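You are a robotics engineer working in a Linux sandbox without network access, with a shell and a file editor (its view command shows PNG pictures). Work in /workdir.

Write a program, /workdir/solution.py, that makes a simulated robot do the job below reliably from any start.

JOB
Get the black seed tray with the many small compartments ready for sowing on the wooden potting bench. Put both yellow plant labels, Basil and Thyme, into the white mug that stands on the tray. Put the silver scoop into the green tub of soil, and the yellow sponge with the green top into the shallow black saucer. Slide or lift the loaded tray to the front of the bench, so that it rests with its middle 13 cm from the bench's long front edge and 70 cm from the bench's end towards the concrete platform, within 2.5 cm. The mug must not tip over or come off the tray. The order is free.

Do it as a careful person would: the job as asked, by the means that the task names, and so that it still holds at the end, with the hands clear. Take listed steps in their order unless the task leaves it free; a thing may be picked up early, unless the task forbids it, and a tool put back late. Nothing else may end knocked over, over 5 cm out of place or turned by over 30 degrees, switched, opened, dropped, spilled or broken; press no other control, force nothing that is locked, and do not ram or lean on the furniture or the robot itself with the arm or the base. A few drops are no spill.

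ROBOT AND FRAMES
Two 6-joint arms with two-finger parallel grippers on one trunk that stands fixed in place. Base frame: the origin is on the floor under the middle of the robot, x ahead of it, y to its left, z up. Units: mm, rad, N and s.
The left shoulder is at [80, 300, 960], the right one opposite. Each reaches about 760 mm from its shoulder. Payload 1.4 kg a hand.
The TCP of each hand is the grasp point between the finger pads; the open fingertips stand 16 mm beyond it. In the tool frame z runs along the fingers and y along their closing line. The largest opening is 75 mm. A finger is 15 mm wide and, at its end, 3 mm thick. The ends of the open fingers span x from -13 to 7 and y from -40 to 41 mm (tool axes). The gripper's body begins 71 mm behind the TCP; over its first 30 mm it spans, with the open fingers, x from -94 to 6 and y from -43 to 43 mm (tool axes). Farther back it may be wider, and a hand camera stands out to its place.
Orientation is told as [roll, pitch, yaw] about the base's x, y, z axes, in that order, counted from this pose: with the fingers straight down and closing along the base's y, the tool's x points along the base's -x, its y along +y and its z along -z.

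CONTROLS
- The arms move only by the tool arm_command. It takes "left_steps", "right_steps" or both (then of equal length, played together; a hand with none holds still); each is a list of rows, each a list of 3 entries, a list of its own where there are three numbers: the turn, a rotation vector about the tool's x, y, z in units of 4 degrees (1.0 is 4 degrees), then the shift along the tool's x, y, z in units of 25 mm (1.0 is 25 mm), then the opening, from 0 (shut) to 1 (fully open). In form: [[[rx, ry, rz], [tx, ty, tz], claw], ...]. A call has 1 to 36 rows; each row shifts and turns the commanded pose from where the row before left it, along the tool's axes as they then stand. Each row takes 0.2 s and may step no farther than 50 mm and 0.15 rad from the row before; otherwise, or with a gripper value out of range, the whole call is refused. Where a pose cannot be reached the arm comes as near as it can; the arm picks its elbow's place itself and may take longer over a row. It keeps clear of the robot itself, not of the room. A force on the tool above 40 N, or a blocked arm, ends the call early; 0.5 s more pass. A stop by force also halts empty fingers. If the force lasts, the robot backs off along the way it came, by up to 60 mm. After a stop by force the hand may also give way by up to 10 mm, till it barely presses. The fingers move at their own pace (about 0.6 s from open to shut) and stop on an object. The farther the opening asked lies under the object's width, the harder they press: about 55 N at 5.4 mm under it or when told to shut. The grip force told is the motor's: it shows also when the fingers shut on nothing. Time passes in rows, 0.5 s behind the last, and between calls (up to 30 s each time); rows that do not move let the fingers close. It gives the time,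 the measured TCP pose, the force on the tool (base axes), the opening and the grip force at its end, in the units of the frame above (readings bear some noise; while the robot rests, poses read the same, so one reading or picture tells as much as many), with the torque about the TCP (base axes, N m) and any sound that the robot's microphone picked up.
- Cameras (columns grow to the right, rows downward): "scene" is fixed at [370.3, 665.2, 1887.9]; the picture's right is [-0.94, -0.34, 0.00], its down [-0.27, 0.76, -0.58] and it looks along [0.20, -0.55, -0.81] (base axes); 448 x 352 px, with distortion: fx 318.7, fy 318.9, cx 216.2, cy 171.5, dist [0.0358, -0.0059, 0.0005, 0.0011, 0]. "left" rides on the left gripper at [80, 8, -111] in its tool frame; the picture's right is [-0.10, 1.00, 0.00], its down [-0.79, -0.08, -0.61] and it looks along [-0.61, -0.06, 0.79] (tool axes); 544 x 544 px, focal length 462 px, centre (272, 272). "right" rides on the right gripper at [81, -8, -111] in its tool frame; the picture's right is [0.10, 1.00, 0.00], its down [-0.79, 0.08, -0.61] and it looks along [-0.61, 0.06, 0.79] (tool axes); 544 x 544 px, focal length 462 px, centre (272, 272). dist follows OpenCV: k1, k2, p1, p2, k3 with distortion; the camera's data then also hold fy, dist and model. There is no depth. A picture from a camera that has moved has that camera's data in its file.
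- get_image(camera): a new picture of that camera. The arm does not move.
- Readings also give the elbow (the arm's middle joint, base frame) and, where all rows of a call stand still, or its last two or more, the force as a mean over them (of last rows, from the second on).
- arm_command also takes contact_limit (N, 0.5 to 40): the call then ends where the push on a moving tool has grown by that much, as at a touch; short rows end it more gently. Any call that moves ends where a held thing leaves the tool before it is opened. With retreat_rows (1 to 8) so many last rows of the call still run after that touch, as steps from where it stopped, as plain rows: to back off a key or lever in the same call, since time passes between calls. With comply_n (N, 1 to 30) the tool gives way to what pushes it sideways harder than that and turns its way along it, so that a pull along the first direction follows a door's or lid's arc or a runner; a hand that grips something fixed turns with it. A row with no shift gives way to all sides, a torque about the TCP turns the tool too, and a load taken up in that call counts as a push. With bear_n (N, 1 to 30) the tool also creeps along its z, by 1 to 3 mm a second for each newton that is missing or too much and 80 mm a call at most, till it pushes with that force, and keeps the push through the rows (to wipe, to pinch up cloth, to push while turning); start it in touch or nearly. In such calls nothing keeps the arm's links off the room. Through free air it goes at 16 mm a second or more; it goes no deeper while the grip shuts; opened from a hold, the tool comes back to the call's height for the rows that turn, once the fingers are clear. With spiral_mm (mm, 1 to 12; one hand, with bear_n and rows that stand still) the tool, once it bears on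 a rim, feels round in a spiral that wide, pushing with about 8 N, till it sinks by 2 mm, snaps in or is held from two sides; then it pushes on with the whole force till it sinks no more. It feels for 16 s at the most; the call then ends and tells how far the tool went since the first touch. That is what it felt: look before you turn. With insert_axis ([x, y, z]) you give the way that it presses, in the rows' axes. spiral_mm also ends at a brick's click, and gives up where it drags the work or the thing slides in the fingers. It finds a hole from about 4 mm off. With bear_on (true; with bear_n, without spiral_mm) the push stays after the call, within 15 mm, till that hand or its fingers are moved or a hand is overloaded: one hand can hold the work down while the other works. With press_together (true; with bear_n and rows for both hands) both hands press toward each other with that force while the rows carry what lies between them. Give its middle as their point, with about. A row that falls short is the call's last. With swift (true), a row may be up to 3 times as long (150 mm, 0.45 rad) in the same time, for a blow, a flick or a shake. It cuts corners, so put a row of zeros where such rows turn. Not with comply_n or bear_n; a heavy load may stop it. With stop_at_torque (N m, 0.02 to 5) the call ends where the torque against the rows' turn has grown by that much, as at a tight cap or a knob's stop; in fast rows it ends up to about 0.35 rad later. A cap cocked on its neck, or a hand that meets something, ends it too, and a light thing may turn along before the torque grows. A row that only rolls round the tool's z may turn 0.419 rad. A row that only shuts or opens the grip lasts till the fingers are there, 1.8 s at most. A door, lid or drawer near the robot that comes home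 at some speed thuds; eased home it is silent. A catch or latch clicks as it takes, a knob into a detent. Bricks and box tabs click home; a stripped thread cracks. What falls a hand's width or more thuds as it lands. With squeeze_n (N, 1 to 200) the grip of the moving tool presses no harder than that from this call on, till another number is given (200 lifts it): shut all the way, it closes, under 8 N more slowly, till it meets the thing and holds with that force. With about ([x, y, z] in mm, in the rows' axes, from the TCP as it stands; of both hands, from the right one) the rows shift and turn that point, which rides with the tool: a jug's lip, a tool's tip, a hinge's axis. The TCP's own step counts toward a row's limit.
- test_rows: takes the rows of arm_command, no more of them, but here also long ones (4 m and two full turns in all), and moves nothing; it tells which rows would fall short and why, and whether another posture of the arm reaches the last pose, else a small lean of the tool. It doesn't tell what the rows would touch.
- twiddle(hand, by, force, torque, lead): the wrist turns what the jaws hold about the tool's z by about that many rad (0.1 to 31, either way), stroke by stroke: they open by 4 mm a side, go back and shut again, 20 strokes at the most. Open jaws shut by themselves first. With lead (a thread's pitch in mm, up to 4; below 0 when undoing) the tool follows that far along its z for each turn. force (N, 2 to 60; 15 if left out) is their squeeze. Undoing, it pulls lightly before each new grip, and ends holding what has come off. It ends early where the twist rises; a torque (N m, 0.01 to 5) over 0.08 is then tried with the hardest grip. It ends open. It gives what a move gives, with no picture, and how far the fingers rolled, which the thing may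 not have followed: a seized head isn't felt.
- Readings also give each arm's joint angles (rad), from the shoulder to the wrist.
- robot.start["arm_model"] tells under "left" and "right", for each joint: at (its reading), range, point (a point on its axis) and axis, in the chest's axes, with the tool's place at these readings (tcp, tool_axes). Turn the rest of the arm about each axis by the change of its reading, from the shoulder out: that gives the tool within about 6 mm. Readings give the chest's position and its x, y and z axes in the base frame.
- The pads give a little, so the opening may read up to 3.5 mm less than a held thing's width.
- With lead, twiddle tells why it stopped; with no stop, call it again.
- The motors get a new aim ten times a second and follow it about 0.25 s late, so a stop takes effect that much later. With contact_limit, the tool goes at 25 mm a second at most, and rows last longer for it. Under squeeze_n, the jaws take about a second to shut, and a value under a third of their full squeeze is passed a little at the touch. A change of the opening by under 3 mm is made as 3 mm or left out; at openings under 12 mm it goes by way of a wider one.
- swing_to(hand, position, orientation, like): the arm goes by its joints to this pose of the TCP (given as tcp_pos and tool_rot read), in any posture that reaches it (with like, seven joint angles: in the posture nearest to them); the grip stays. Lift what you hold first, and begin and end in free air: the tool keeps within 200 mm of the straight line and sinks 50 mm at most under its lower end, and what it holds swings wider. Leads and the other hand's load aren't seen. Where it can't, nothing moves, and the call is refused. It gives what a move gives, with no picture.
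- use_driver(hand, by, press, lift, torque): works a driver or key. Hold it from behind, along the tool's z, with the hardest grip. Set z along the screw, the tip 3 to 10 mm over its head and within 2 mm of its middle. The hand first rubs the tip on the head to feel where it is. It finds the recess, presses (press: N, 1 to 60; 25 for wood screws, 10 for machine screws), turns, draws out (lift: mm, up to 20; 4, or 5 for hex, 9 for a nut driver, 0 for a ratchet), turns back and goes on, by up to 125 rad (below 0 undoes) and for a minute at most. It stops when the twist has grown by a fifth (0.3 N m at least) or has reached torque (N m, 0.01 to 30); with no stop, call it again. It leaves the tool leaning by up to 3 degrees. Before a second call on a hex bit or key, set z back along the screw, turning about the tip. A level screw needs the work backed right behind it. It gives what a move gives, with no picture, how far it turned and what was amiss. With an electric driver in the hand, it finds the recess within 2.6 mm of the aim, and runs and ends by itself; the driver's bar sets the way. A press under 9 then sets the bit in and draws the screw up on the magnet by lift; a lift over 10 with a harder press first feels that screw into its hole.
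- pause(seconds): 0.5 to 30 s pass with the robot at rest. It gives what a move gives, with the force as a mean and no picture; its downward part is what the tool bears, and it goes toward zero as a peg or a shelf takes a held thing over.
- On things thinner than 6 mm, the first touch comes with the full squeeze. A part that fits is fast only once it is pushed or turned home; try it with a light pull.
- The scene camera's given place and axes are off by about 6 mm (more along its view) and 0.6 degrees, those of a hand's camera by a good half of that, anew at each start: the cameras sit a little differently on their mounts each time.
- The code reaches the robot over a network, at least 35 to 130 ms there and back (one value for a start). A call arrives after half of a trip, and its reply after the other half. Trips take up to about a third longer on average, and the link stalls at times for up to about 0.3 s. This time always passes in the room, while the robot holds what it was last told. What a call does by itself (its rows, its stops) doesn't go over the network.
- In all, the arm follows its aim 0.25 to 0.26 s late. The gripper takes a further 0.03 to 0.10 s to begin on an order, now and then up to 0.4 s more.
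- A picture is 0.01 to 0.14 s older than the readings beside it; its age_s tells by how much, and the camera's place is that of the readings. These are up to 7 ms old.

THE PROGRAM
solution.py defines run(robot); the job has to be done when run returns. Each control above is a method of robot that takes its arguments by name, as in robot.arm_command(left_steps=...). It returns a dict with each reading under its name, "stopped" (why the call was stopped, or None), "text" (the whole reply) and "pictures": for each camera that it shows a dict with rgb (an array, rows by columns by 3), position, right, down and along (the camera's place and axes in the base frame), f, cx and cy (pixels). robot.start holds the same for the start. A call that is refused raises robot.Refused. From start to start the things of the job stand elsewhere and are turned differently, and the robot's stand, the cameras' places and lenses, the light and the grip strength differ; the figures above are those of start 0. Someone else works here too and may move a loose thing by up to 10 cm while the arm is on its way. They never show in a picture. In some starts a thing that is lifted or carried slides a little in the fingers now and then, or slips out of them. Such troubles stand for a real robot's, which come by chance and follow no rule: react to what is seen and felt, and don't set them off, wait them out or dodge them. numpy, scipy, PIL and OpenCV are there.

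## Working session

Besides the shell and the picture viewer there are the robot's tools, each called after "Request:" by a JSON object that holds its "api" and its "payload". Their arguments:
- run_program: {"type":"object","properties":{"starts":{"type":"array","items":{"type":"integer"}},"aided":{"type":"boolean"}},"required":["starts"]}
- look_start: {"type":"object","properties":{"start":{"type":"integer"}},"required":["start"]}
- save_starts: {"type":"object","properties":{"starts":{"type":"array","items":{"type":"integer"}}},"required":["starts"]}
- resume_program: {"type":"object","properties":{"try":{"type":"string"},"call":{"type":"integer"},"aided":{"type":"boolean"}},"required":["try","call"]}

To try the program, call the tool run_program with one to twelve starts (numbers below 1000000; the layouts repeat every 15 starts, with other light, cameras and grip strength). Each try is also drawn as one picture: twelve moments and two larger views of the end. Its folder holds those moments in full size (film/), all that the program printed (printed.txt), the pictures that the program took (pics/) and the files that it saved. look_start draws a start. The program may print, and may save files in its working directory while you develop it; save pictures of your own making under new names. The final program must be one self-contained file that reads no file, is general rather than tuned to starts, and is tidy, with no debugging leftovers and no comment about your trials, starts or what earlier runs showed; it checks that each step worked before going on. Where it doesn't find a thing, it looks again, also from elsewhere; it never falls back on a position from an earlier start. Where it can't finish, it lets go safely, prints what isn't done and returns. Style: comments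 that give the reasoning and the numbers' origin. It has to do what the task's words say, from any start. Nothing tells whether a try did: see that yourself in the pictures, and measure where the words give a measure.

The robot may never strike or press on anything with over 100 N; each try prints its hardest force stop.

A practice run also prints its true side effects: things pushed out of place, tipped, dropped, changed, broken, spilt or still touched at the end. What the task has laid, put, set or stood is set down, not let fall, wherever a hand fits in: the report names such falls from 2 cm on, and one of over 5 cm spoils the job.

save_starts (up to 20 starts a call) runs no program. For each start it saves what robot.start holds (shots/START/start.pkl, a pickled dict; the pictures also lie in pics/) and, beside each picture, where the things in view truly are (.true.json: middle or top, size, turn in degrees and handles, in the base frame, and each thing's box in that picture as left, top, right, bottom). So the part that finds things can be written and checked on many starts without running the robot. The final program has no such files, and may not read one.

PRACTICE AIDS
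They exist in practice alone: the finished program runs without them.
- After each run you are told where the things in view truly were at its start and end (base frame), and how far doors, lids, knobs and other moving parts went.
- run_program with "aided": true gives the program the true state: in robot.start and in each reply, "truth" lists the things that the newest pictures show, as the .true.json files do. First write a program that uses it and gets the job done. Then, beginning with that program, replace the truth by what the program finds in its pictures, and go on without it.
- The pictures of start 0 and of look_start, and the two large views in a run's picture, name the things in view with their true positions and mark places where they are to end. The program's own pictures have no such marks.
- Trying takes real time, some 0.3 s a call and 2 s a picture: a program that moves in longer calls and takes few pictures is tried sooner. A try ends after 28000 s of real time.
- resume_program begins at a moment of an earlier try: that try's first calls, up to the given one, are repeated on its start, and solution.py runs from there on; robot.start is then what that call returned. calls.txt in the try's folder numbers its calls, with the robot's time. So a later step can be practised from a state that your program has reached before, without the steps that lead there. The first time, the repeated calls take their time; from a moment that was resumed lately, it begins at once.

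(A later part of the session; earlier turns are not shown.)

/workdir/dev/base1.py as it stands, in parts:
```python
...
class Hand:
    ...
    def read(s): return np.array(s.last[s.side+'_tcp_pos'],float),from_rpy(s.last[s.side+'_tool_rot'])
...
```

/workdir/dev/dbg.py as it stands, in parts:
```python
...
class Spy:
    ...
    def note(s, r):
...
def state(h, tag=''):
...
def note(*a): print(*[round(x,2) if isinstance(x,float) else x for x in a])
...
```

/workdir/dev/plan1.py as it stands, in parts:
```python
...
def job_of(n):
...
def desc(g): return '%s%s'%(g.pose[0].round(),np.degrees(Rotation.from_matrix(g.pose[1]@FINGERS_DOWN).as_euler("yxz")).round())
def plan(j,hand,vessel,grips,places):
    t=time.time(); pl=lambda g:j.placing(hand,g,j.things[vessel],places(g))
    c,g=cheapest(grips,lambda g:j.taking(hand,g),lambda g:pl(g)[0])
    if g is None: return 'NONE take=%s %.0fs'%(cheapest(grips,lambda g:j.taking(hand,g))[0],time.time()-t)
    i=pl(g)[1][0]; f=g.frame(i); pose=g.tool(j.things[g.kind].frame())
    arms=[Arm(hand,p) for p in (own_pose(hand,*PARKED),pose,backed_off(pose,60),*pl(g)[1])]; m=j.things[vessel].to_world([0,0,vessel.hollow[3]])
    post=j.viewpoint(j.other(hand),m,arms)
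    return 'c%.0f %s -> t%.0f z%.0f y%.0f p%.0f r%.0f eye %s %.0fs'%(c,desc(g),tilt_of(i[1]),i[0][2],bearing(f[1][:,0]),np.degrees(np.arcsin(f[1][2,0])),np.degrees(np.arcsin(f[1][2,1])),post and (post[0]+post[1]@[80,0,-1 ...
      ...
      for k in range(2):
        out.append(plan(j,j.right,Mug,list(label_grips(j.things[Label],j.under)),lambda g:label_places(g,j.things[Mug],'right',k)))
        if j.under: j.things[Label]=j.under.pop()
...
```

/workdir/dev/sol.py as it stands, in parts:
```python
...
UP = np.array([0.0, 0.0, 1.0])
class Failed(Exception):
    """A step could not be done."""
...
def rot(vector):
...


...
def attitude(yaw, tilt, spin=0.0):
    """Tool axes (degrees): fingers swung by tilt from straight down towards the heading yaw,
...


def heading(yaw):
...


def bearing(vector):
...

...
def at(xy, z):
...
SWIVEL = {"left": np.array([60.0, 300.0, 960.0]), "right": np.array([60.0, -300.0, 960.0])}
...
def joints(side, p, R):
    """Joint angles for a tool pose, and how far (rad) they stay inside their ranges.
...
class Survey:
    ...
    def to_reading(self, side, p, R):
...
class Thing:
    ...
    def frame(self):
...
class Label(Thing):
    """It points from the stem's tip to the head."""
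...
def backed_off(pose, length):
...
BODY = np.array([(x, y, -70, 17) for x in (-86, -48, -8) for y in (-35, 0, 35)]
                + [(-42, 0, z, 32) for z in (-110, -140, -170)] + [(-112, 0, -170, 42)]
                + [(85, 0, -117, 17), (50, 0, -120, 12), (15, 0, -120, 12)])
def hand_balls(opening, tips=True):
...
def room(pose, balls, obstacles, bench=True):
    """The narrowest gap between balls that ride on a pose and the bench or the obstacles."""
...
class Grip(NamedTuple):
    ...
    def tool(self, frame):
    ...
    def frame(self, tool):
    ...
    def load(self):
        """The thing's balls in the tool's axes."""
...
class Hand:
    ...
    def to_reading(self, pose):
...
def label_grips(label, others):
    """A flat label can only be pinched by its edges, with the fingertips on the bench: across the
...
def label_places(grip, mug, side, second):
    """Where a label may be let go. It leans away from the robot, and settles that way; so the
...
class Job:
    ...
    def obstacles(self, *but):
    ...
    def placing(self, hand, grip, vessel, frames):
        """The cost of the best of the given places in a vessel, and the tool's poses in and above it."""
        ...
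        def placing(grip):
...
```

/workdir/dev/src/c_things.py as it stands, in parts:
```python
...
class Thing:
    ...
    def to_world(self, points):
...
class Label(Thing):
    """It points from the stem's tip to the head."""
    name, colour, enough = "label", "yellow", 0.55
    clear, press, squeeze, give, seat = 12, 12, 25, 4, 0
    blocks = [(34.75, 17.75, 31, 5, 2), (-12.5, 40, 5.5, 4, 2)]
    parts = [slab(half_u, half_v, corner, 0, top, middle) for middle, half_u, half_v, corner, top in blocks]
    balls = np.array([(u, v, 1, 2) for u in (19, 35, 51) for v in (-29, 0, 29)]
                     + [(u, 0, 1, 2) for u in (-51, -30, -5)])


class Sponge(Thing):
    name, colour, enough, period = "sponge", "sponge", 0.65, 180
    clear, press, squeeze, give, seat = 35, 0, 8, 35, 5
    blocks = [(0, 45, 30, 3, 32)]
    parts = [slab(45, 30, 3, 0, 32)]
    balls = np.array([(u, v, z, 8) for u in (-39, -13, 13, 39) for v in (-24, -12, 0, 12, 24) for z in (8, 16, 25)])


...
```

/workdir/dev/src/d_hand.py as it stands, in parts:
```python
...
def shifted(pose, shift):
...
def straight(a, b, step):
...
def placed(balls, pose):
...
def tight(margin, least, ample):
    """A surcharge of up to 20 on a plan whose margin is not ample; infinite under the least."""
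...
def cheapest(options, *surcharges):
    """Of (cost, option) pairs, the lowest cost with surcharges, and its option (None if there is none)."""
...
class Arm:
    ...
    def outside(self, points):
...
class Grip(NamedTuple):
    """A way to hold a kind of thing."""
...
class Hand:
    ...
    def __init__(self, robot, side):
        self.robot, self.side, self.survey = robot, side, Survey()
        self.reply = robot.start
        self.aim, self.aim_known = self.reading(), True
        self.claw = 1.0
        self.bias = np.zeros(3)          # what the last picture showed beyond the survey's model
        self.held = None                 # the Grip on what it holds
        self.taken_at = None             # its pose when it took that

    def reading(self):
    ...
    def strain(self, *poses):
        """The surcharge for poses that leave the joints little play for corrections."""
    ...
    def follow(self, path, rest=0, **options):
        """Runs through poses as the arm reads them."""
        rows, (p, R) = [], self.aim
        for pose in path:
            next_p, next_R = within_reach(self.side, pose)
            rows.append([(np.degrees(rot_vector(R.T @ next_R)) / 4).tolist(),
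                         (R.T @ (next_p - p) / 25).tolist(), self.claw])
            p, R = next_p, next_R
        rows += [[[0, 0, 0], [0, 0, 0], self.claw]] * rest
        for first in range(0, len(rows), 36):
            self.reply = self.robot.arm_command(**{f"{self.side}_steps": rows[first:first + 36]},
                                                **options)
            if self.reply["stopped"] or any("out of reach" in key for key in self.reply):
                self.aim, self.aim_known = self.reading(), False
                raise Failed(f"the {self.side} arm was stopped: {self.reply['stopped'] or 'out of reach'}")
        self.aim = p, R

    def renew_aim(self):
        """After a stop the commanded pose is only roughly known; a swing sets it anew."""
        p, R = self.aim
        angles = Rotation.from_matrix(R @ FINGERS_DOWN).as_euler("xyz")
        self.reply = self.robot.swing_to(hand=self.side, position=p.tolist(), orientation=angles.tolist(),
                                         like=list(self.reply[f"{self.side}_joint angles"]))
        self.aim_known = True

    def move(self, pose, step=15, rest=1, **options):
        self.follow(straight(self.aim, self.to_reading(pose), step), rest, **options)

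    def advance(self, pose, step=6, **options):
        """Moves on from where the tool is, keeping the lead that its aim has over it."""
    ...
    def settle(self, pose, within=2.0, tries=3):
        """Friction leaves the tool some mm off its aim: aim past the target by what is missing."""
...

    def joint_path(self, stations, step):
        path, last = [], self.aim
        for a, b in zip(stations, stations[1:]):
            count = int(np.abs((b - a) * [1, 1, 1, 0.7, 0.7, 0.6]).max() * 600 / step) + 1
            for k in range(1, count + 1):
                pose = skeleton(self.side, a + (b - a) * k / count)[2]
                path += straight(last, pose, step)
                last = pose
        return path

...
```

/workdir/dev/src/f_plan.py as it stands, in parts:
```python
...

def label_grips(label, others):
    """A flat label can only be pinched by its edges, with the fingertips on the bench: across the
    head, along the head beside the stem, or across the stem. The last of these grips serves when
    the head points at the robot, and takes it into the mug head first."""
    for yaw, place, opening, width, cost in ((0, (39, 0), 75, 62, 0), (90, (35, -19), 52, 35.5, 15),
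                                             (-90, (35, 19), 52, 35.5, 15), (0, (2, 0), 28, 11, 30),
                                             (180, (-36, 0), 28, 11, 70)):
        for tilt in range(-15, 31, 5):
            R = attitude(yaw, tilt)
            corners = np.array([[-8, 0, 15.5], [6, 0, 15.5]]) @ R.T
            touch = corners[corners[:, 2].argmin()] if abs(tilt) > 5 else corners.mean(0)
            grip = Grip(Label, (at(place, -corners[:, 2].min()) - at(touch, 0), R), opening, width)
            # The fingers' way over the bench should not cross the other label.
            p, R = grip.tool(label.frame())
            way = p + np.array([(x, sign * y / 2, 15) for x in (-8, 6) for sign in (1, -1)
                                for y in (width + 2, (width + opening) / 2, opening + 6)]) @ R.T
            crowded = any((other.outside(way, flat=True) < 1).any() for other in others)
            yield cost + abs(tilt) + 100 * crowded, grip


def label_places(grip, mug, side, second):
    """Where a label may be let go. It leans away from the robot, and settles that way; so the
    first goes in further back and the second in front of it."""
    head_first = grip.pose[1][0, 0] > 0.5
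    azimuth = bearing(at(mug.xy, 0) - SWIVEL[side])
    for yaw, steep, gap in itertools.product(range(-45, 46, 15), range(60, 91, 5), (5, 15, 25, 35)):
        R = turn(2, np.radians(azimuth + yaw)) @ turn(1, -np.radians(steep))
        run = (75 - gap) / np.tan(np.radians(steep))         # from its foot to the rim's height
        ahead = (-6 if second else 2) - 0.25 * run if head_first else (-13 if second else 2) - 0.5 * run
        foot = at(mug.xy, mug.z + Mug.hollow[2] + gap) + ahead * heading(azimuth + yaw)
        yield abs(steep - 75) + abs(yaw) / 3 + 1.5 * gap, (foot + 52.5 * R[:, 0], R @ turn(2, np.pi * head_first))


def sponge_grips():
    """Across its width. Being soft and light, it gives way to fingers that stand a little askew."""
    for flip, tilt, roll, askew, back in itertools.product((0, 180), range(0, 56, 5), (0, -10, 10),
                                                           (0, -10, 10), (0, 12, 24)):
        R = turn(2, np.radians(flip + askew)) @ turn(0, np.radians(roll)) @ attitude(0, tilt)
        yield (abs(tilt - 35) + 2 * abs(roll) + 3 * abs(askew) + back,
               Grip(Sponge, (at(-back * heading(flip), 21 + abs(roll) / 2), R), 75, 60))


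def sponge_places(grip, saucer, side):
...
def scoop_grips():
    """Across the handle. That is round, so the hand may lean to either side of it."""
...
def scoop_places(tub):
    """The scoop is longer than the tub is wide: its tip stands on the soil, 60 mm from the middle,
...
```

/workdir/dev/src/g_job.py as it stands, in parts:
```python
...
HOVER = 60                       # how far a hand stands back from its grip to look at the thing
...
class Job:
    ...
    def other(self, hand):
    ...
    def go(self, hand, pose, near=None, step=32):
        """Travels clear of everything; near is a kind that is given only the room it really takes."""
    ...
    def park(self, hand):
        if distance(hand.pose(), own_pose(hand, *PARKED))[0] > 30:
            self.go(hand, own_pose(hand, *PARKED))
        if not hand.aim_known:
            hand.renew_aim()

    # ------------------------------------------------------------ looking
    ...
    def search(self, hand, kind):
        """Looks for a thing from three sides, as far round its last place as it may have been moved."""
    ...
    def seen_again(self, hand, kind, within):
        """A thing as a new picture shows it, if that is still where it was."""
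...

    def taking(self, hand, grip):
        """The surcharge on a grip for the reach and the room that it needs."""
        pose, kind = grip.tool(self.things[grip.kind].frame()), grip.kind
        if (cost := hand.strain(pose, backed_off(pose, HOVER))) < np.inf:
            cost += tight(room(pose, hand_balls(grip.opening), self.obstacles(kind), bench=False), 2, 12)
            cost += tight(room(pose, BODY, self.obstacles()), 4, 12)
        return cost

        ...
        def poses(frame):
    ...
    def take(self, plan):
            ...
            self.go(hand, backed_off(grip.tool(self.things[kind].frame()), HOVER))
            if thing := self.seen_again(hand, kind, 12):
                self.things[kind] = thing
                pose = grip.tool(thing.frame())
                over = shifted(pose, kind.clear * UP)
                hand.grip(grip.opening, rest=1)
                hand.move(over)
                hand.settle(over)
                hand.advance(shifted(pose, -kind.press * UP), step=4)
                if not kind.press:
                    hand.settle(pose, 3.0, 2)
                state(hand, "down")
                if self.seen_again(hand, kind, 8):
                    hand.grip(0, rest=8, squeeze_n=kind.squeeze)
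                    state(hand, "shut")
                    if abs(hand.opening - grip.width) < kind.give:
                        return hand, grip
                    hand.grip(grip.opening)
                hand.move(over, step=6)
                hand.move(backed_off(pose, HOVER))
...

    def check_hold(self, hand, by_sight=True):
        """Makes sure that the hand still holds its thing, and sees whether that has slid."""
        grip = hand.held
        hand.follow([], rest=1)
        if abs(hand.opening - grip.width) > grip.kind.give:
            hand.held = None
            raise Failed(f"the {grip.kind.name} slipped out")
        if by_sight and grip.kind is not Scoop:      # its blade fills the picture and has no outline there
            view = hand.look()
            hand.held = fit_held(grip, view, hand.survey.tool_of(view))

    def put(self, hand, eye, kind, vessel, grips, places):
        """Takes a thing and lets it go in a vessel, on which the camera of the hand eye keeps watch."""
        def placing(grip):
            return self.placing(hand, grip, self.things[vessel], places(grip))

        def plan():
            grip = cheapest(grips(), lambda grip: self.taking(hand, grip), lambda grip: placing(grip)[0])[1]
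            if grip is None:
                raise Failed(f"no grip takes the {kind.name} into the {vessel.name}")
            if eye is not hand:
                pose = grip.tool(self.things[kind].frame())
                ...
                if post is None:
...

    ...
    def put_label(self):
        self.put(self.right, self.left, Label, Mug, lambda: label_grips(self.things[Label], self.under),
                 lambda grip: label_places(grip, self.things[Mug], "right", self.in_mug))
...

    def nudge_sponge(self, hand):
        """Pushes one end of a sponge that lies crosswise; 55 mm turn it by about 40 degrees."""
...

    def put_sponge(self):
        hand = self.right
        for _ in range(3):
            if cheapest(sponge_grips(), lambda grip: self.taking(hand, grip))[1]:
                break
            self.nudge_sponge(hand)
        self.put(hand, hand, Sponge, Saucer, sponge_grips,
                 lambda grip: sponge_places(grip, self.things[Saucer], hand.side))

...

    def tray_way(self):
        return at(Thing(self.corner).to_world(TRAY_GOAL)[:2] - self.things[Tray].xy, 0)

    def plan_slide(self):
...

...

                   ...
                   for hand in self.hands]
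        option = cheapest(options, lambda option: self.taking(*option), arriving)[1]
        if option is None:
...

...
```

Request:
{"api": "run_program", "payload": {"starts": [17,19], "aided": true}}

```text
start 17: the program ran to its end; ended at 207 s after 92 calls; force stops 0; side effects: none; picture: runs/011_start17/film.png
truly, at the start (base frame, mm): plant label middle [509.0, -170.0, 883.0], turned -2.0 degrees; enamel mug middle [645.0, 35.0, 970.0], turned 0.0 degrees; plant label middle [520.0, -230.0, 881.0], turned 0.0 degrees; soil scoop middle [487.0, 408.0, 901.0], turned 93.0 degrees; green soil tub middle [680.0, 420.0, 926.0], turned -177.0 degrees; sponge middle [672.0, -164.0, 896.0]; black pot saucer middle [630.0, -350.0, 892.0], turned 0.0 degrees; seed tray middle [650.0, 80.0, 905.0], turned 6.0 degrees; potting bench top top [760.0, -130.0, 880.0], turned -90.0 degrees; hand brush middle [540.0, -550.0, 919.0], turned -88.0 degrees; right potting bench drawer middle [680.0, -452.0, 741.0], slid to -0.0 (shut 0.0, open 385.0); left potting bench drawer middle [680.0, 193.0, 741.0], slid to 0.0 (shut 0.0, open 385.0)
truly, at the end (base frame, mm): plant label middle [536.0, -115.0, 881.0], turned 8.0 degrees; enamel mug middle [645.0, 35.0, 970.0], turned 0.0 degrees; plant label middle [626.0, 37.0, 976.0], turned -131.0 degrees; soil scoop middle [487.0, 408.0, 901.0], turned 93.0 degrees; green soil tub middle [680.0, 420.0, 926.0], turned -177.0 degrees; sponge middle [672.0, -164.0, 896.0]; black pot saucer middle [630.0, -350.0, 892.0], turned 0.0 degrees; seed tray middle [650.0, 80.0, 905.0], turned 6.0 degrees; potting bench top top [760.0, -130.0, 880.0], turned -90.0 degrees; small spray bottle trigger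 middle [935.0, -20.0, 1060.0], turned to -0.0 degrees (shut 0.0, open 20.0); lid middle [930.0, 120.0, 986.0], turned -90.0 degrees; small spray bottle middle [940.0, -50.0, 992.0], turned -80.0 degrees; bird seed tub middle [930.0, 120.0, 934.0], turned -90.0 degrees; measuring jug middle [870.0, -230.0, 952.0], turned -60.0 degrees; black plant pot middle [910.0, 300.0, 947.0], turned 20.0 degrees
truly, parts that move: right potting bench drawer slides from 0 (shut) to 385 (open) mm: -0 at the start, -0 to -0 on the way, -0 at the end; left potting bench drawer slides from 0 (shut) to 385 (open) mm: 0 at the start, 0 to 0 on the way, 0 at the end; small spray bottle trigger turns from 0 (shut) to 20 (open) degrees: -0 at the start, -0 to -0 on the way, -0 at the end
corner [446.6 619.9   0.5] 0.044684395
tray [648.3  81.4   6.4] 0.81
mug [632.3  37.9   0. ] 0.42
sponge [ 672.8 -161.8   34.8] 0.97
saucer [ 630.8 -347.4    0. ] 0.95
tub [678.3 423.4   0. ] 0.79
scoop [485.6 410.1  94.5] 0.77
brush [ 538.  -555.4   90. ] 0.72
labels [array([ 522.6, -228.5,   90.5]), array([ 511.7, -168.9,   89.5])] 0.84
plan right label [37.9  0.  16.6] [-25.   0.  -0.]
confirm label [26.4 55.5  9.1] 0.98 True
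labels [array([ 522.8, -228.7,   90.8]), array([ 538.2, -113.6,   98.8])] 0.98
plan right label [35.  15.8 16.3] [-10.   0. -90.]
confirm label [-0.2  0.1 -0.2] 0.98 True
down t 174.9 true [ 506.7 -194.   894.5] read-aim [ 1.8 -1.4 14.8] [ 0.3 -0.9  0.3] roll 0.1 F [6.0, 0.8, 8.1] open 51.8 0.0 None []
confirm label [ 0.1 -0.2 -0.1] 0.97 True
shut t 178.5 true [ 506.6 -193.   895.2] read-aim [ 2.1 -0.1 14.8] [ 0.5 -1.3  0.2] roll 0.3 F [3.1, 0.4, 6.1] open 34.9 25.8 None []
hold 34.9 [ 0.   2.5 -2. ] 0.91 0.95
hold 34.9 [ 0.   2.5 -2. ] 0.91 0.94
confirm mug [-0.6 -0.8  0. ] 0.19 True
above t 195.4 true [ 631.6   55.6 1113.8] read-aim [ 0.  -1.4 -2.3] [-0.1  0.5  0.2] roll 69.8 F [-5.0, -2.8, -2.8] open 34.9 25.9 None []
  above truth [(array([ -93., -150.,    1.]), 0, [880.0, 882.0]), (array([ 10.,   7., 200.]), 69, [1030.0, 1130.0])] believed [ 10.    5.8 195.3]
inside t 201.9 true [ 630.6   54.8 1048.5] read-aim [ 2.4 -0.3 -5.9] [-0.5  0.5  0.3] roll 70.1 F [4.5, 3.6, 1.2] open 34.9 25.8 None []
  inside truth [(array([ -93., -150.,    1.]), 0, [880.0, 882.0]), (array([  9.,   6., 135.]), 70, [965.0, 1064.0])] believed [  9.2   4.9 130.1]
  released truth [(array([ -93., -150.,    1.]), 0, [880.0, 882.0]), (array([-3.,  2., 96.]), 52, [934.0, 1019.0])] believed None
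FAILED no grip takes the label into the mug

start 19: the program ran to its end; ended at 184 s after 91 calls; force stops 1, the hardest at 40 N; side effects: none; picture: runs/011_start19/film.png
truly, at the start (base frame, mm): plant label middle [510.0, -170.0, 881.0], turned 1.0 degrees; enamel mug middle [597.0, 30.0, 970.0], turned 0.0 degrees; plant label middle [494.0, -221.0, 883.0], turned -76.0 degrees; soil scoop middle [487.0, 435.0, 901.0], turned 83.0 degrees; green soil tub middle [650.0, 410.0, 926.0], turned 0.0 degrees; sponge middle [646.0, -126.0, 896.0]; black pot saucer middle [630.0, -350.0, 892.0], turned 0.0 degrees; seed tray middle [602.0, 75.0, 905.0], turned 6.0 degrees; potting bench top top [760.0, -130.0, 880.0], turned -90.0 degrees; hand brush middle [540.0, -550.0, 919.0], turned -88.0 degrees; right potting bench drawer middle [680.0, -452.0, 741.0], slid to -0.0 (shut 0.0, open 385.0); left potting bench drawer middle [680.0, 193.0, 741.0], slid to 0.0 (shut 0.0, open 385.0)
truly, at the end (base frame, mm): plant label middle [516.0, -171.0, 881.0], turned -4.0 degrees; enamel mug middle [597.0, 30.0, 970.0], turned 0.0 degrees; plant label middle [580.0, 27.0, 976.0], turned -61.0 degrees; soil scoop middle [487.0, 435.0, 901.0], turned 83.0 degrees; green soil tub middle [650.0, 410.0, 926.0], turned 0.0 degrees; sponge middle [646.0, -126.0, 896.0]; black pot saucer middle [630.0, -350.0, 892.0], turned 0.0 degrees; seed tray middle [602.0, 75.0, 905.0], turned 6.0 degrees; potting bench top top [760.0, -130.0, 880.0], turned -90.0 degrees; measuring jug middle [870.0, -230.0, 952.0], turned -60.0 degrees; small spray bottle middle [940.0, -50.0, 992.0], turned -80.0 degrees
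truly, parts that move: right potting bench drawer slides from 0 (shut) to 385 (open) mm: -0 at the start, -0 to -0 on the way, -0 at the end; left potting bench drawer slides from 0 (shut) to 385 (open) mm: 0 at the start, 0 to 0 on the way, 0 at the end; desk fan vanes turns from 0 (shut) to 180 (open) degrees: 0 at the start, 0 to 0 on the way, 0 at the end; desk fan speed dial turns from 0 (shut) to 120 (open) degrees: 0 at the start, 0 to 0 on the way, 0 at the end; small spray bottle trigger turns from 0 (shut) to 20 (open) degrees: -0 at the start, -0 to -0 on the way, -0 at the end
corner [440.8 625.8   0.8] 0.033607025
tray [597.3  82.2   6.8] 0.81
mug [580.2  37.4   0. ] 0.5
sponge [ 645.  -117.6  123. ] 0.96
saucer [ 630.2 -342.6    0. ] 0.96
tub [642.2 419.9   0. ] 0.79
scoop [478.7 440.4  85.2] 0.78
brush [ 538.7 -550.9   89.8] 0.72
labels [array([ 495.8, -215.8,   15.8]), array([ 509.7, -164. ,   91.4])] 0.95
plan right label [40.8  0.  16.5] [-15.   0.  -0.]
confirm label [ 0.4  1.  -1. ] 0.98 True
down t 130.5 true [ 537.  -204.2  895.8] read-aim [ 1.7 -0.7 16.5] [ 0.5 -1.   0.2] roll -0.0 F [7.4, 1.2, 7.8] open 74.8 0.1 None []
confirm label [ 0.5  0.1 -0.1] 0.98 True
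shut t 133.9 true [ 536.2 -201.8  895.8] read-aim [ 1.1  2.  16.1] [ 1.  -1.1  0.2] roll 0.4 F [-1.3, -1.9, 5.8] open 61.2 23.3 None []
hold 61.2 [-2.   1.5  0.5] 0.78 0.83
hold 61.2 [-1.5  0.   2.5] 0.83 0.89
confirm mug [ 0.1 -0.3  0. ] 0.32 True
above t 149.7 true [ 584.5   39.9 1122.1] read-aim [-1.6 -2.3  4.8] [-0.  -0.5 -0.1] roll -0.2 F [-1.8, -1.1, 0.4] open 61.2 23.3 None []
  above truth [(array([ -71., -200.,    1.]), 0, [880.0, 882.0]), (array([  4.,   1., 197.]), 71, [1026.0, 1128.0])] believed [  5.6   3.3 198.1]
inside t 158.8 true [ 584.    40.4 1039.6] read-aim [ 0.3 -0.7  7.9] [ 0.3 -0.4  0. ] roll 0.2 F [0.7, -0.7, 1.3] open 60.9 23.4 None []
  inside truth [(array([ -71., -200.,    1.]), 0, [880.0, 882.0]), (array([  3.,   3., 115.]), 71, [944.0, 1045.0])] believed [  5.3   4.2 115.6]
  released truth [(array([ -71., -200.,    1.]), 0, [880.0, 882.0]), (array([-1., -3., 96.]), 52, [934.0, 1019.0])] believed None
plan right label [37.9  0.  16.6] [-25.   0.  -0.]
confirm label [-0.2  0.2 -0.2] 0.97 True
down t 179.9 true [ 509.8 -125.4  896.9] read-aim [ 1.9 -2.1 15.1] [ 0.1 -1.2 -0.1] roll -0.8 F [5.6, 1.1, 6.1] open 75.0 0.0 None []
confirm label [ 0.2 -0.1  0.2] 0.95 True
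shut t 183.0 true [ 507.9 -127.8  896.4] read-aim [-0.7 -2.4 14.7] [ 0.2 -0.7 -0.4] roll -0.3 F [2.5, 0.0, 5.1] open 60.9 21.5 None []
FAILED the right arm was stopped: stopped in row 3 (right hand): the force on the tool passed its limit at 40 N (the readings are from after the stop); the commanded pose is now the measured one
```

```bash
cd /workdir/dev; python3 - <<'E'
import pickle,glob
l=pickle.load(open('../runs/011_start19/log.pkl','rb'))
for n,kw,r in l[-5:]:
    if n=='arm_command': print(len(kw['right_steps']),r['right_joint angles'],r['right_contact_force'],r['right_wrist_torque'],r['right_tcp_pos'],r['right_opening'],r['time_s'])
print(l[-1][2]['text'])
E
python3 - <<'E'
from plan1 import *
j=job_of(17); j.things[Label]=Label((538.2,-113.6,98.8)); h=j.right
for c,g in label_grips(j.things[Label],[]):
    pose=g.tool(j.things[Label].frame())
    s=[joints('right',*h.to_reading(p))[1] for p in (pose,backed_off(pose,60))]
    if min(s)>-0.1: print(desc(g),np.round(s,2).tolist(),'%.0f %.0f'%(room(pose,hand_balls(g.opening),j.obstacles(Label),bench=False),room(pose,BODY,j.obstacles())),j.placing(h,g,j.things[Mug],label_places(g,j.things[Mug],'right',1))[0])
E
```

```text
3 [0.293, 0.808, 0.0, 0.962, 1.255, 1.157, -1.279] [0.6, -1.2, 0.4] [-0.02, 0.01, 0.02] [510.0, -134.5, 909.9] 75.0 177.5
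9 [0.295, 0.799, 0.0, 1.03, 1.185, 1.157, -1.278] [5.6, 1.1, 6.1] [-0.07, 0.18, 0.08] [511.0, -133.4, 896.7] 75.0 179.9
8 [0.295, 0.794, 0.0, 1.04, 1.185, 1.155, -1.271] [2.5, 0.0, 5.1] [-0.08, 0.08, 0.07] [508.4, -133.7, 896.3] 60.9 183.0
11 [0.293, 0.791, 0.0, 1.04, 1.183, 1.154, -1.271] [9.6, 0.7, 3.9] [-0.03, -0.04, 0.07] [509.3, -134.0, 898.2] 48.0 184.1
time_s: 184.1
left_tcp_pos: [466.4, 147.9, 1210.3]
left_tool_rot: [0.786, 0.094, -2.11]
left_contact_force: [0.0, -0.2, -0.2]
left_wrist_torque: [0.03, 0.06, 0.02]
left_opening: 75.0
left_grip_force: 0.0
left_joint angles: [0.464, 0.143, 0.0, 1.011, 1.197, 1.585, -1.689]
left_elbow: [112.0, 274.0, 1221.1]
right_tcp_pos: [509.3, -134.0, 898.2]
right_tool_rot: [-0.004, -0.435, 1.592]
right_contact_force: [9.6, 0.7, 3.9]
right_wrist_torque: [-0.03, -0.04, 0.07]
right_opening: 48.0
right_grip_force: 0.2
right_joint angles: [0.293, 0.791, 0.0, 1.04, 1.183, 1.154, -1.271]
right_elbow: [259.0, -240.0, 1146.0]
right joints allow a turn about the tool's z of: [3.491, -0.698]
chest position: [-0.1, 0.0, 960.1]
chest axes: [[1.0, 0.0, 0.0], [0.0, 1.0, 0.0], [0.0, 0.0, 1.0]]
stops so far: 1, the hardest at 40 N
stopped in row 3 (right hand): the force on the tool passed its limit at 40 N (the readings are from after the stop); the commanded pose is now the measured one
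[35. 17. 17.][-15.   0. -90.] [0.15, 0.03] -9 1 52.5
[35. 19. 17.][-20.   0. -90.] [0.39, 0.32] -9 8 52.5
[35. 20. 17.][-25.   0. -90.] [0.62, 0.56] -8 15 52.0716411716639
[35. 22. 16.][-30.   0. -90.] [0.84, 0.74] -8 20 48.250293320093036
```

```bash
cd /workdir/dev; python3 - <<'E'
p='/workdir/dev/src/d_hand.py'; s=open(p).read()
a=s.index("    def renew_aim"); b=s.index("    def move(")
s=s[:a]+s[b:]
s=s.replace("self.aim, self.aim_known = self.reading(), False","self.aim = self.reading()").replace("self.aim, self.aim_known = self.reading(), True","self.aim = self.reading()")
s=s.replace('''    def joint_path(''','''    def level(self):
        """Pressing on the bench tips the wrist; this brings both fingertips back to one height."""
        for _ in range(3):
            p, R = self.pose()
            if abs(R[2, 1]) < 0.005:
                break
            axis = np.cross(UP, R[:, 1])
            self.advance((p, rot(R[2, 1] * axis) @ R))

    def joint_path(''')
open(p,'w').write(s)
p='/workdir/dev/src/f_plan.py'; s=open(p).read()
a=s.index("def label_grips"); b=s.index("def label_places")
s=s[:a]+'''def label_grips(label, others, side):
    """A flat label can only be pinched by its edges, with the fingertips on the bench: across the
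    stem, along the head beside the stem, or across the head. The last grip of the list serves when
    the head points at the robot, and takes the label into the mug head first."""
    azimuth = bearing(at(label.xy, 0) - SWIVEL[side])
    for yaw, place, opening, width, cost in ((0, (0, 0), 26, 11, 10), (90, (35, -19), 48, 35.5, 0),
                                             (-90, (35, 19), 48, 35.5, 0), (0, (39, 0), 75, 62, 15),
                                             (180, (-36, 0), 26, 11, 70)):
        # The wrist is softest in the arm's plane: fingers far apart in it may miss the 2 mm edge.
        cost += 0.8 * width * abs(np.sin(np.radians(label.yaw + yaw - azimuth)))
        for tilt in range(-15, 46, 5):
            R = attitude(yaw, tilt)
            corners = np.array([[-8, 0, 15.5], [6, 0, 15.5]]) @ R.T
            touch = corners[corners[:, 2].argmin()] if abs(tilt) > 5 else corners.mean(0)
            grip = Grip(Label, (at(place, -corners[:, 2].min()) - at(touch, 0), R), opening, width)
            # The fingers' way over the bench should not cross the other label.
            p, R = grip.tool(label.frame())
            way = p + np.array([(x, sign * y / 2, 15) for x in (-8, 6) for sign in (1, -1)
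                                for y in (width + 2, (width + opening) / 2, opening + 6)]) @ R.T
            crowded = any((other.outside(way, flat=True) < 1).any() for other in others)
            yield cost + abs(tilt) + 150 * crowded, grip


'''+s[b:]
s=s.replace("(5, 15, 25, 35)","(5, 15, 25, 35, 45)").replace("abs(yaw) / 3 + 1.5 * gap","abs(yaw) / 3 + 0.7 * gap")
s=s.replace("def sponge_grips():","def sponge_grips():")
open(p,'w').write(s)
p='/workdir/dev/src/g_job.py'; s=open(p).read()
s=s.replace('''        if not hand.aim_known:
            hand.renew_aim()
''','')
s=s.replace('''    def taking(self, hand, grip):
        """The surcharge on a grip for the reach and the room that it needs."""
        pose, kind = grip.tool(self.things[grip.kind].frame()), grip.kind
''','''    def taking(self, hand, grip, thing):
        """The surcharge on a grip for the reach and the room that it needs."""
        pose, kind = grip.tool(thing.frame()), grip.kind
''').replace("tight(room(pose, BODY, self.obstacles()), 4, 12)","tight(room(pose, BODY, self.obstacles(kind) + [thing]), 4, 12)")
s=s.replace('''                hand.advance(shifted(pose, -kind.press * UP), step=4)
                if not kind.press:
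                    hand.settle(pose, 3.0, 2)
''','''                hand.advance(shifted(pose, -kind.press * UP), step=4)
                state(hand, "touch")
                hand.level() if kind.press else hand.settle(pose, 3.0, 2)
''')
s=s.replace('''        def plan():
            grip = cheapest(grips(), lambda grip: self.taking(hand, grip), lambda grip: placing(grip)[0])[1]
            if grip is None:
                raise Failed(f"no grip takes the {kind.name} into the {vessel.name}")
''','''        def best_grip(thing):
            return cheapest(grips(thing), lambda grip: self.taking(hand, grip, thing), lambda grip: placing(grip)[0])

        def plan():
            for dragged in itertools.count():
                if grip := best_grip(self.things[kind])[1]:
                    break
                if dragged == 3 or kind is Scoop:
                    raise Failed(f"no grip takes the {kind.name} into the {vessel.name}")
                self.drag(hand, kind, lambda thing: best_grip(thing)[0])
''')
s=s.replace('''        def placing(grip):
            return self.placing(hand, grip, self.things[vessel], places(grip))
''','''        known = {}

        def placing(grip):
            key = grip.pose[0].tobytes(), grip.pose[1].tobytes()
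            if key not in known:
                known[key] = self.placing(hand, grip, self.things[vessel], places(grip))
            return known[key]
''')
s=s.replace("lambda: label_grips(self.things[Label], self.under)",'lambda label: label_grips(label, self.under, "right")')
a=s.index("    def nudge_sponge"); b=s.index("    def tray_way")
s=s[:a]+'''    def put_sponge(self):
        self.put(self.right, self.right, Sponge, Saucer, lambda _: sponge_grips(),
                 lambda grip: sponge_places(grip, self.things[Saucer], "right"))

    def put_scoop(self):
        self.put(self.left, self.right, Scoop, Tub, lambda _: scoop_grips(), lambda _: scoop_places(self.things[Tub]))

'''+s[b:]
s=s.replace("lambda option: self.taking(*option), arriving","lambda option: self.taking(*option, tray), arriving")
s=s.replace('''    def check_hold(''','''    def drag(self, hand, kind, grip_cost):
        """Draws a flat thing that no grip can take to a better place, under the shut fingertips."""
        thing, obstacles = self.things[kind], self.obstacles(kind)
        touch = thing.to_world(kind.top)
        azimuth = bearing(touch - SWIVEL[hand.side])

        def press(way):
            options = []
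            for yaw, tilt in itertools.product((0, -20, 20), range(10, 56, 5)):
                R = attitude(azimuth + yaw, tilt)
                start = touch - R @ [6, 0, 15.5], R
                options.append((abs(yaw) / 4 + tilt / 5, (start, shifted(start, way))))
            return cheapest(options, lambda poses: hand.strain(*poses, backed_off(poses[0], HOVER)),
                            lambda poses: tight(min(room(pose, hand_balls(0), obstacles, bench=False)
                                                    for pose in straight(*poses, 20) + [poses[0]]), 2, 10))

        def free(way):
            now = room(thing.frame(), kind.balls, obstacles, bench=False)
            frames = straight(thing.frame(), shifted(thing.frame(), way), 15)
            depth = (placed(kind.balls, frames[-1])[:, :3] - at(self.corner, 0)) @ heading(self.corner[2])
            gap = min(room(frame, kind.balls, obstacles, bench=False) for frame in frames)
            return tight(depth.min(), 15, 35) + tight(gap, min(now - 1, 5), 6)

        ways = [(length / 6, length * heading(yaw)) for length in (40, 80, 120, 160) for yaw in range(0, 360, 20)]
        way = cheapest(ways, free, lambda way: press(way)[0], lambda way: grip_cost(kind(thing.pose + way)))[1]
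        if way is None:
            raise Failed(f"the {kind.name} is out of reach")
        start, end = press(way)[1]
        note("drag", kind.name, way, np.degrees(np.arccos(-start[1][2, 2])))
        self.go(hand, backed_off(start, HOVER))
        if self.seen_again(hand, kind, 8):
            hand.grip(0, squeeze_n=10)
            hand.move(shifted(start, 12 * UP))
            hand.settle(shifted(start, 12 * UP))
            hand.advance(shifted(start, -10 * UP), step=4)
            state(hand, "pressed")
            hand.advance(shifted(hand.pose(), way), step=6)
            state(hand, "dragged")
            hand.move(shifted(end, 40 * UP), step=8)
            hand.grip(75)
            self.things[kind] = kind(thing.pose + way)
        self.search(hand, kind)

    def check_hold(''')
open(p,'w').write(s)
p='/workdir/dev/src/c_things.py'; s=open(p).read()
s=s.replace("    clear, press, squeeze, give, seat = 12, 12, 25, 4, 0\n","    clear, press, squeeze, give, seat, top = 12, 10, 15, 4, 0, (28, 0, 2)\n")
s=s.replace("clear, press, squeeze, give, seat = 35, 0, 8, 35, 5","clear, press, squeeze, give, seat, top = 35, 0, 8, 35, 5, (0, 0, 32)")
open(p,'w').write(s)
p='/workdir/dev/plan1.py'; s=open(p).read()
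s=s.replace("j.taking(hand,g)","j.taking(hand,g,j.things[g.kind])").replace("label_grips(j.things[Label],j.under)","label_grips(j.things[Label],j.under,'right')")
open(p,'w').write(s)
E
python3 build.py dbg.py exp.py;  python3 plan1.py L $(seq 15 22) > o1.txt & python3 plan1.py L $(seq 23 29) > o2.txt; wait; cat o1.txt o2.txt | tr -s ' ' | tr -d '.' | sed 's/eye [^]]*]//g'
```

```text
15 c42 [35 16 16][-10 0 -90] -> t70 z1046 y32 p70 r-0  1s | c30 [35 21 16][ -5 0 -90] -> t75 z1057 y32 p75 r0  1s
16 c96 [-1 0 17][-25 0 -0] -> t85 z1031 y33 p60 r0  3s | c52 [35 19 17][-20 0 -90] -> t76 z1057 y33 p75 r-0  1s
17 c46 [35 17 17][-15 0 -90] -> t71 z1046 y31 p70 r0  1s | c44 [35 17 17][-15 0 -90] -> t76 z1057 y31 p75 r0  1s
18 c41 [35 16 16][-10 0 -90] -> t70 z1046 y35 p70 r-0  1s | c36 [35 21 16][ -5 0 -90] -> t75 z1057 y35 p75 r0  1s
19 c42 [41 0 17][-15 0 -0] -> t85 z1031 y33 p70 r0  0s | c47 [35 17 17][-15 0 -90] -> t76 z1057 y33 p75 r0  1s
20 c103 [39 0 17][-20 0 -0] -> t95 z1031 y64 p75 r0  1s | c37 [35 16 16][-10 0 -90] -> t75 z1057 y34 p75 r0  1s
21 c102 [-35 -0 16][ 0 0 180] -> t75 z1027 y-156 p-75 r-0  0s | c31 [35 21 16][ -5 0 -90] -> t75 z1057 y24 p75 r0  1s
22 c46 [35 21 16][ -5 0 -90] -> t70 z1046 y26 p70 r-0  0s | c50 [41 0 17][-15 0 -0] -> t85 z1031 y26 p70 r0  2s
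23 c53 [35 17 17][-15 0 -90] -> t80 z1057 y27 p80 r0  1s | c49 [35 17 17][-15 0 -90] -> t80 z1057 y27 p80 r0  1s
24 c49 [35 19 17][-20 0 -90] -> t76 z1057 y32 p75 r-0  1s | c51 [35 17 17][-15 0 -90] -> t76 z1057 y32 p75 r0  1s
25 c50 [35 17 17][-15 0 -90] -> t71 z1046 y34 p70 r0  2s | c42 [35 16 16][-10 0 -90] -> t75 z1057 y34 p75 r0  1s
26 c135 [36 0 16][-30 0 -0] -> t100 z1027 y79 p70 r0  1s | c42 [35 16 16][-10 0 -90] -> t75 z1057 y34 p75 r0  1s
27 c44 [35 16 16][-10 0 -90] -> t70 z1046 y31 p70 r-0  1s | c61 [ 35 -17 17][-15 0 90] -> t76 z1057 y31 p75 r-0  1s
28 c49 [35 17 17][-15 0 -90] -> t71 z1046 y38 p70 r0  1s | c56 [ 3 0 16][-10 0 -0] -> t80 z1026 y38 p70 r0  2s
29 c38 [35 16 16][-10 0 -90] -> t70 z1046 y30 p70 r-0  1s | c50 [ 35 -21 16][-5 0 90] -> t75 z1057 y30 p75 r-0  1s
```

Request:
{"api": "run_program", "payload": {"starts": [17,19], "aided": true}}

```text
start 17: the program ran to its end; ended at 339 s after 169 calls; force stops 0; side effects: none; picture: runs/012_start17/film.png
truly, at the start (base frame, mm): plant label middle [509.0, -170.0, 883.0], turned -2.0 degrees; enamel mug middle [645.0, 35.0, 970.0], turned 0.0 degrees; plant label middle [520.0, -230.0, 881.0], turned 0.0 degrees; soil scoop middle [487.0, 408.0, 901.0], turned 93.0 degrees; green soil tub middle [680.0, 420.0, 926.0], turned -177.0 degrees; sponge middle [672.0, -164.0, 896.0]; black pot saucer middle [630.0, -350.0, 892.0], turned 0.0 degrees; seed tray middle [650.0, 80.0, 905.0], turned 6.0 degrees; potting bench top top [760.0, -130.0, 880.0], turned -90.0 degrees; hand brush middle [540.0, -550.0, 919.0], turned -88.0 degrees; right potting bench drawer middle [680.0, -452.0, 741.0], slid to -0.0 (shut 0.0, open 385.0); left potting bench drawer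 middle [680.0, 193.0, 741.0], slid to 0.0 (shut 0.0, open 385.0)
truly, at the end (base frame, mm): plant label middle [628.0, 38.0, 976.0], turned -135.0 degrees; enamel mug middle [645.0, 35.0, 970.0], turned 0.0 degrees; plant label middle [624.0, 30.0, 982.0], turned -89.0 degrees; soil scoop middle [672.0, 454.0, 953.0], turned 102.0 degrees; green soil tub middle [680.0, 420.0, 926.0], turned -177.0 degrees; sponge middle [627.0, -348.0, 900.0]; black pot saucer middle [630.0, -350.0, 892.0], turned 0.0 degrees; seed tray middle [650.0, 80.0, 905.0], turned 6.0 degrees; potting bench top top [760.0, -130.0, 880.0], turned -90.0 degrees; lid middle [930.0, 120.0, 986.0], turned -90.0 degrees; bird seed tub middle [930.0, 120.0, 934.0], turned -90.0 degrees; black plant pot middle [910.0, 300.0, 947.0], turned 20.0 degrees
truly, parts that move: right potting bench drawer slides from 0 (shut) to 385 (open) mm: -0 at the start, -0 to -0 on the way, -0 at the end; left potting bench drawer slides from 0 (shut) to 385 (open) mm: 0 at the start, 0 to 0 on the way, 0 at the end; desk fan speed dial turns from 0 (shut) to 120 (open) degrees: 0 at the start, 0 to 0 on the way, 0 at the end; small spray bottle trigger turns from 0 (shut) to 20 (open) degrees: -0 at the start, -0 to -0 on the way, -0 at the end
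ieved [ -3.9  -2.6 140.6]
  released truth [(array([-1.,  3., 96.]), 52, [933.0, 1019.0]), (array([ -5.,  -5., 102.]), 71, [925.0, 1039.0])] believed None
plan right sponge [ 0.  0. 21.] [-50.   0.  -0.]
confirm sponge [ 1.4  1.2 -0.2] 0.74 True
touch t 238.3 true [ 677.7 -160.2  905.6] read-aim [ 1.7 -1.6 10.1] [ 0.1 -0.8  0.6] roll -0.1 F [0.9, -0.8, 2.3] open 74.9 0.1 None []
down t 240.7 true [ 674.1 -160.4  894.5] read-aim [ 0.3 -1.7 -2.8] [-0.   0.2  0.2] roll 0.2 F [-5.3, -0.9, -1.7] open 74.9 0.0 None []
confirm sponge [0.1 2.1 0.5] 0.88 True
shut t 244.5 true [ 675.8 -162.3  895.7] read-aim [ 1.1 -1.  -1.6] [-0.1 -0.1  0.1] roll -0.0 F [1.2, -0.6, 0.6] open 54.4 5.2 None []
hold 54.4 [3.5 1.  0. ] 0.47 0.77
hold 54.4 [ 1. -1.  0.] 0.82 0.84
confirm saucer [-0.5 -4.   0. ] 0.9 False
above t 255.8 true [ 631.1 -346.7  940. ] read-aim [ 1.5  1.4 -6.7] [0.  1.  0.7] roll 0.1 F [4.5, -0.5, -0.1] open 54.4 5.1 None []
  above truth [(array([-2.,  4., 60.]), None, None)] believed [ 0.7  0.6 42.3]
inside t 263.1 true [ 630.7 -347.8  899.6] read-aim [ 1.2 -0.2  9.5] [-0.1 -0.8 -0.1] roll -0.0 F [0.6, 0.3, 1.5] open 54.4 5.1 None []
  inside truth [(array([-3.,  2., 21.]), None, None)] believed [ 0.5 -0.5  1.9]
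  released truth [(array([-3.,  2., 20.]), None, None)] believed None
plan left scoop [74.7  1.9 28.8] [-10.9 -39.5  -7. ]
confirm scoop [-0.4 -1.2  0. ] 0.74 True
touch t 300.0 true [480.1 484.8 913.8] read-aim [1.7 0.1 4.9] [ 0.3 -0.8 -0.4] roll -40.3 F [-0.6, 0.9, 2.1] open 46.1 0.1 None []
down t 301.2 true [478.9 484.  909.2] read-aim [2.8 0.7 4.5] [ 0.3 -0.8 -0.1] roll -39.6 F [-0.7, -0.1, 2.3] open 46.1 0.1 None []
confirm scoop [ 1.9 -3.   0. ] 0.51 True
shut t 304.4 true [478.3 485.8 910.3] read-aim [2.6 0.6 4.1] [ 0.3 -0.7 -0.1] roll -39.6 F [-2.8, -0.9, 0.2] open 21.2 52.9 None []
confirm tub [ 0.1 -0.6  0. ] 0.83 True
above t 319.9 true [ 647.   515.  1078.1] read-aim [ -0.    0.2 -23.6] [-0.3  3.4 -0.1] roll -41.7 F [4.5, 0.8, -0.6] open 21.2 52.6 None []
  above truth [(array([-13.,  31., 162.]), 26, [972.0, 1112.0])] believed [ -9.7  38.6 142.1]
inside t 329.7 true [648.2 514.5 998.9] read-aim [-2.6 -1.6 -4.1] [-0.   1.4 -0.2] roll -43.6 F [-2.0, -0.7, -0.9] open 21.2 53.3 None []
  inside truth [(array([-10.,  31.,  84.]), 27, [893.0, 1035.0])] believed [-6.6 38.5 63.5]
  released truth [(array([-8., 34., 73.]), 25, [886.0, 1020.0])] believed None
plan left tray [ 20.5 105.   48.6] [-45.   0.  -0.]
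FAILED the left arm has no free way

start 19: the program ran to its end; ended at 585 s after 236 calls; force stops 0; side effects: none; picture: runs/012_start19/film.png
truly, at the start (base frame, mm): plant label middle [510.0, -170.0, 881.0], turned 1.0 degrees; enamel mug middle [597.0, 30.0, 970.0], turned 0.0 degrees; plant label middle [494.0, -221.0, 883.0], turned -76.0 degrees; soil scoop middle [487.0, 435.0, 901.0], turned 83.0 degrees; green soil tub middle [650.0, 410.0, 926.0], turned 0.0 degrees; sponge middle [646.0, -126.0, 896.0]; black pot saucer middle [630.0, -350.0, 892.0], turned 0.0 degrees; seed tray middle [602.0, 75.0, 905.0], turned 6.0 degrees; potting bench top top [760.0, -130.0, 880.0], turned -90.0 degrees; hand brush middle [540.0, -550.0, 919.0], turned -88.0 degrees; right potting bench drawer middle [680.0, -452.0, 741.0], slid to -0.0 (shut 0.0, open 385.0); left potting bench drawer middle [680.0, 193.0, 741.0], slid to 0.0 (shut 0.0, open 385.0)
truly, at the end (base frame, mm): plant label middle [578.0, 36.0, 981.0], turned -92.0 degrees; enamel mug middle [597.0, 30.0, 970.0], turned 0.0 degrees; plant label middle [581.0, 26.0, 976.0], turned -59.0 degrees; soil scoop middle [487.0, 435.0, 901.0], turned 81.0 degrees; green soil tub middle [650.0, 410.0, 926.0], turned 0.0 degrees; sponge middle [634.0, -350.0, 900.0]; black pot saucer middle [631.0, -350.0, 892.0], turned 0.0 degrees; seed tray middle [602.0, 75.0, 905.0], turned 6.0 degrees; potting bench top top [760.0, -130.0, 880.0], turned -90.0 degrees; hand brush middle [540.0, -550.0, 919.0], turned -88.0 degrees
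truly, parts that move: right potting bench drawer slides from 0 (shut) to 385 (open) mm: -0 at the start, -0 to -0 on the way, -0 at the end; left potting bench drawer slides from 0 (shut) to 385 (open) mm: 0 at the start, 0 to 0 on the way, 0 at the end; desk fan vanes turns from 0 (shut) to 180 (open) degrees: 0 at the start, 0 to 0 on the way, 0 at the end; desk fan speed dial turns from 0 (shut) to 120 (open) degrees: 0 at the start, 0 to 0 on the way, 0 at the end; small spray bottle trigger turns from 0 (shut) to 20 (open) degrees: -0 at the start, -0 to -0 on the way, -0 at the end
5.0 true [ 554.4 -192.1  899. ] read-aim [ 0.5  1.  -5.9] [-0.4  1.   0. ] roll -0.5 F [7.6, 3.3, 1.0] open 75.0 0.1 None []
down t 275.0 true [ 554.4 -192.1  899. ] read-aim [ 0.5  1.  -5.9] [-0.4  1.   0. ] roll -0.5 F [7.6, 3.3, 1.0] open 75.0 0.1 None []
confirm sponge [ 1.2 -0.4  0. ] 0.75 True
shut t 279.0 true [ 554.  -190.   898.7] read-aim [ 0.8  1.1 -5.5] [-0.2  0.5  0.1] roll -0.0 F [5.9, 2.2, 0.4] open 52.1 5.0 None []
hold 52.1 [ 0.  4. -1.] 0.76 0.93
hold 52.1 [-0.5  1.  -0.5] 0.96 0.96
confirm saucer [-1.2 -0.2  0. ] 0.94 True
above t 293.0 true [ 632.6 -342.8  938.1] read-aim [ 2.   3.  -9.8] [0.2 1.2 0.4] roll 0.1 F [6.5, -0.8, 1.1] open 52.1 5.5 None []
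  above truth [(array([ 2.,  1., 55.]), None, None)] believed [ 0.1  0.1 40.4]
inside t 298.7 true [ 634.9 -343.4  902.2] read-aim [ 4.2  2.8 -0.9] [0.2 0.4 0.7] roll -0.0 F [7.2, -0.4, 1.6] open 52.1 5.0 None []
  inside truth [(array([ 3.,  0., 20.]), None, None)] believed [ 2.4 -1.3  3.9]
  released truth [(array([ 3.,  0., 20.]), None, None)] believed None
plan left scoop [74.2  1.9 28.7] [-20.9 -39.5  -7. ]
confirm scoop [-1.4 -9.2  2. ] 0.51 True
touch t 337.0 true [481.3 507.6 912. ] read-aim [0.2 1.6 5.4] [ 0.6 -0.5 -0.2] roll -39.8 F [-0.6, 0.8, 2.4] open 46.0 0.0 None []
down t 338.2 true [480.6 507.6 909.2] read-aim [0.6 2.3 5.5] [ 0.8 -0.5 -0.2] roll -39.5 F [-0.3, -0.3, 2.3] open 46.0 0.1 None []
confirm scoop [-12.4 -24.9  -1.8] 0.39 True
scoop [479.7 444.2  86. ] 0.76
plan left scoop [74.2  1.9 28.7] [-20.9 -39.5  -7. ]
confirm scoop [ -1.  -11.2   1.1] 0.54 True
touch t 409.6 true [485.2 510.9 914.7] read-aim [1.1 0.  5.8] [ 0.3 -0.4 -0.4] roll -39.9 F [-0.8, -0.6, 1.9] open 46.0 0.0 None []
down t 410.9 true [481.  508.4 908.1] read-aim [1.  0.8 4.3] [ 0.4 -0.3 -0.1] roll -39.5 F [0.6, 0.4, 1.6] open 46.0 0.0 None []
confirm scoop [ -6.1 -19.5   7.4] 0.27 True
scoop [479.4 444.   86. ] 0.75
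plan left scoop [74.2  1.9 28.7] [-20.9 -39.5  -7. ]
confirm scoop [ -4.9 -14.5  -0.6] 0.52 True
scoop [480. 444.  86.] 0.79
plan left scoop [74.2  1.9 28.7] [-20.9 -39.5  -7. ]
confirm scoop [ 0.  -8.5  0.1] 0.62 True
touch t 542.1 true [486.9 513.  915.9] read-aim [0.  1.4 7.2] [ 0.5 -0.7 -0.4] roll -40.2 F [-0.5, 0.6, 1.5] open 46.0 0.0 None []
down t 543.5 true [484.8 510.6 909.8] read-aim [1.2 1.8 7.2] [ 0.6 -0.8 -0.3] roll -39.7 F [-0.6, 0.1, 0.9] open 46.0 0.1 None []
confirm scoop [-16.  -42.6   2. ] 0.43 True
scoop [480.  443.6  84.5] 0.79
FAILED the scoop could not be gripped
```

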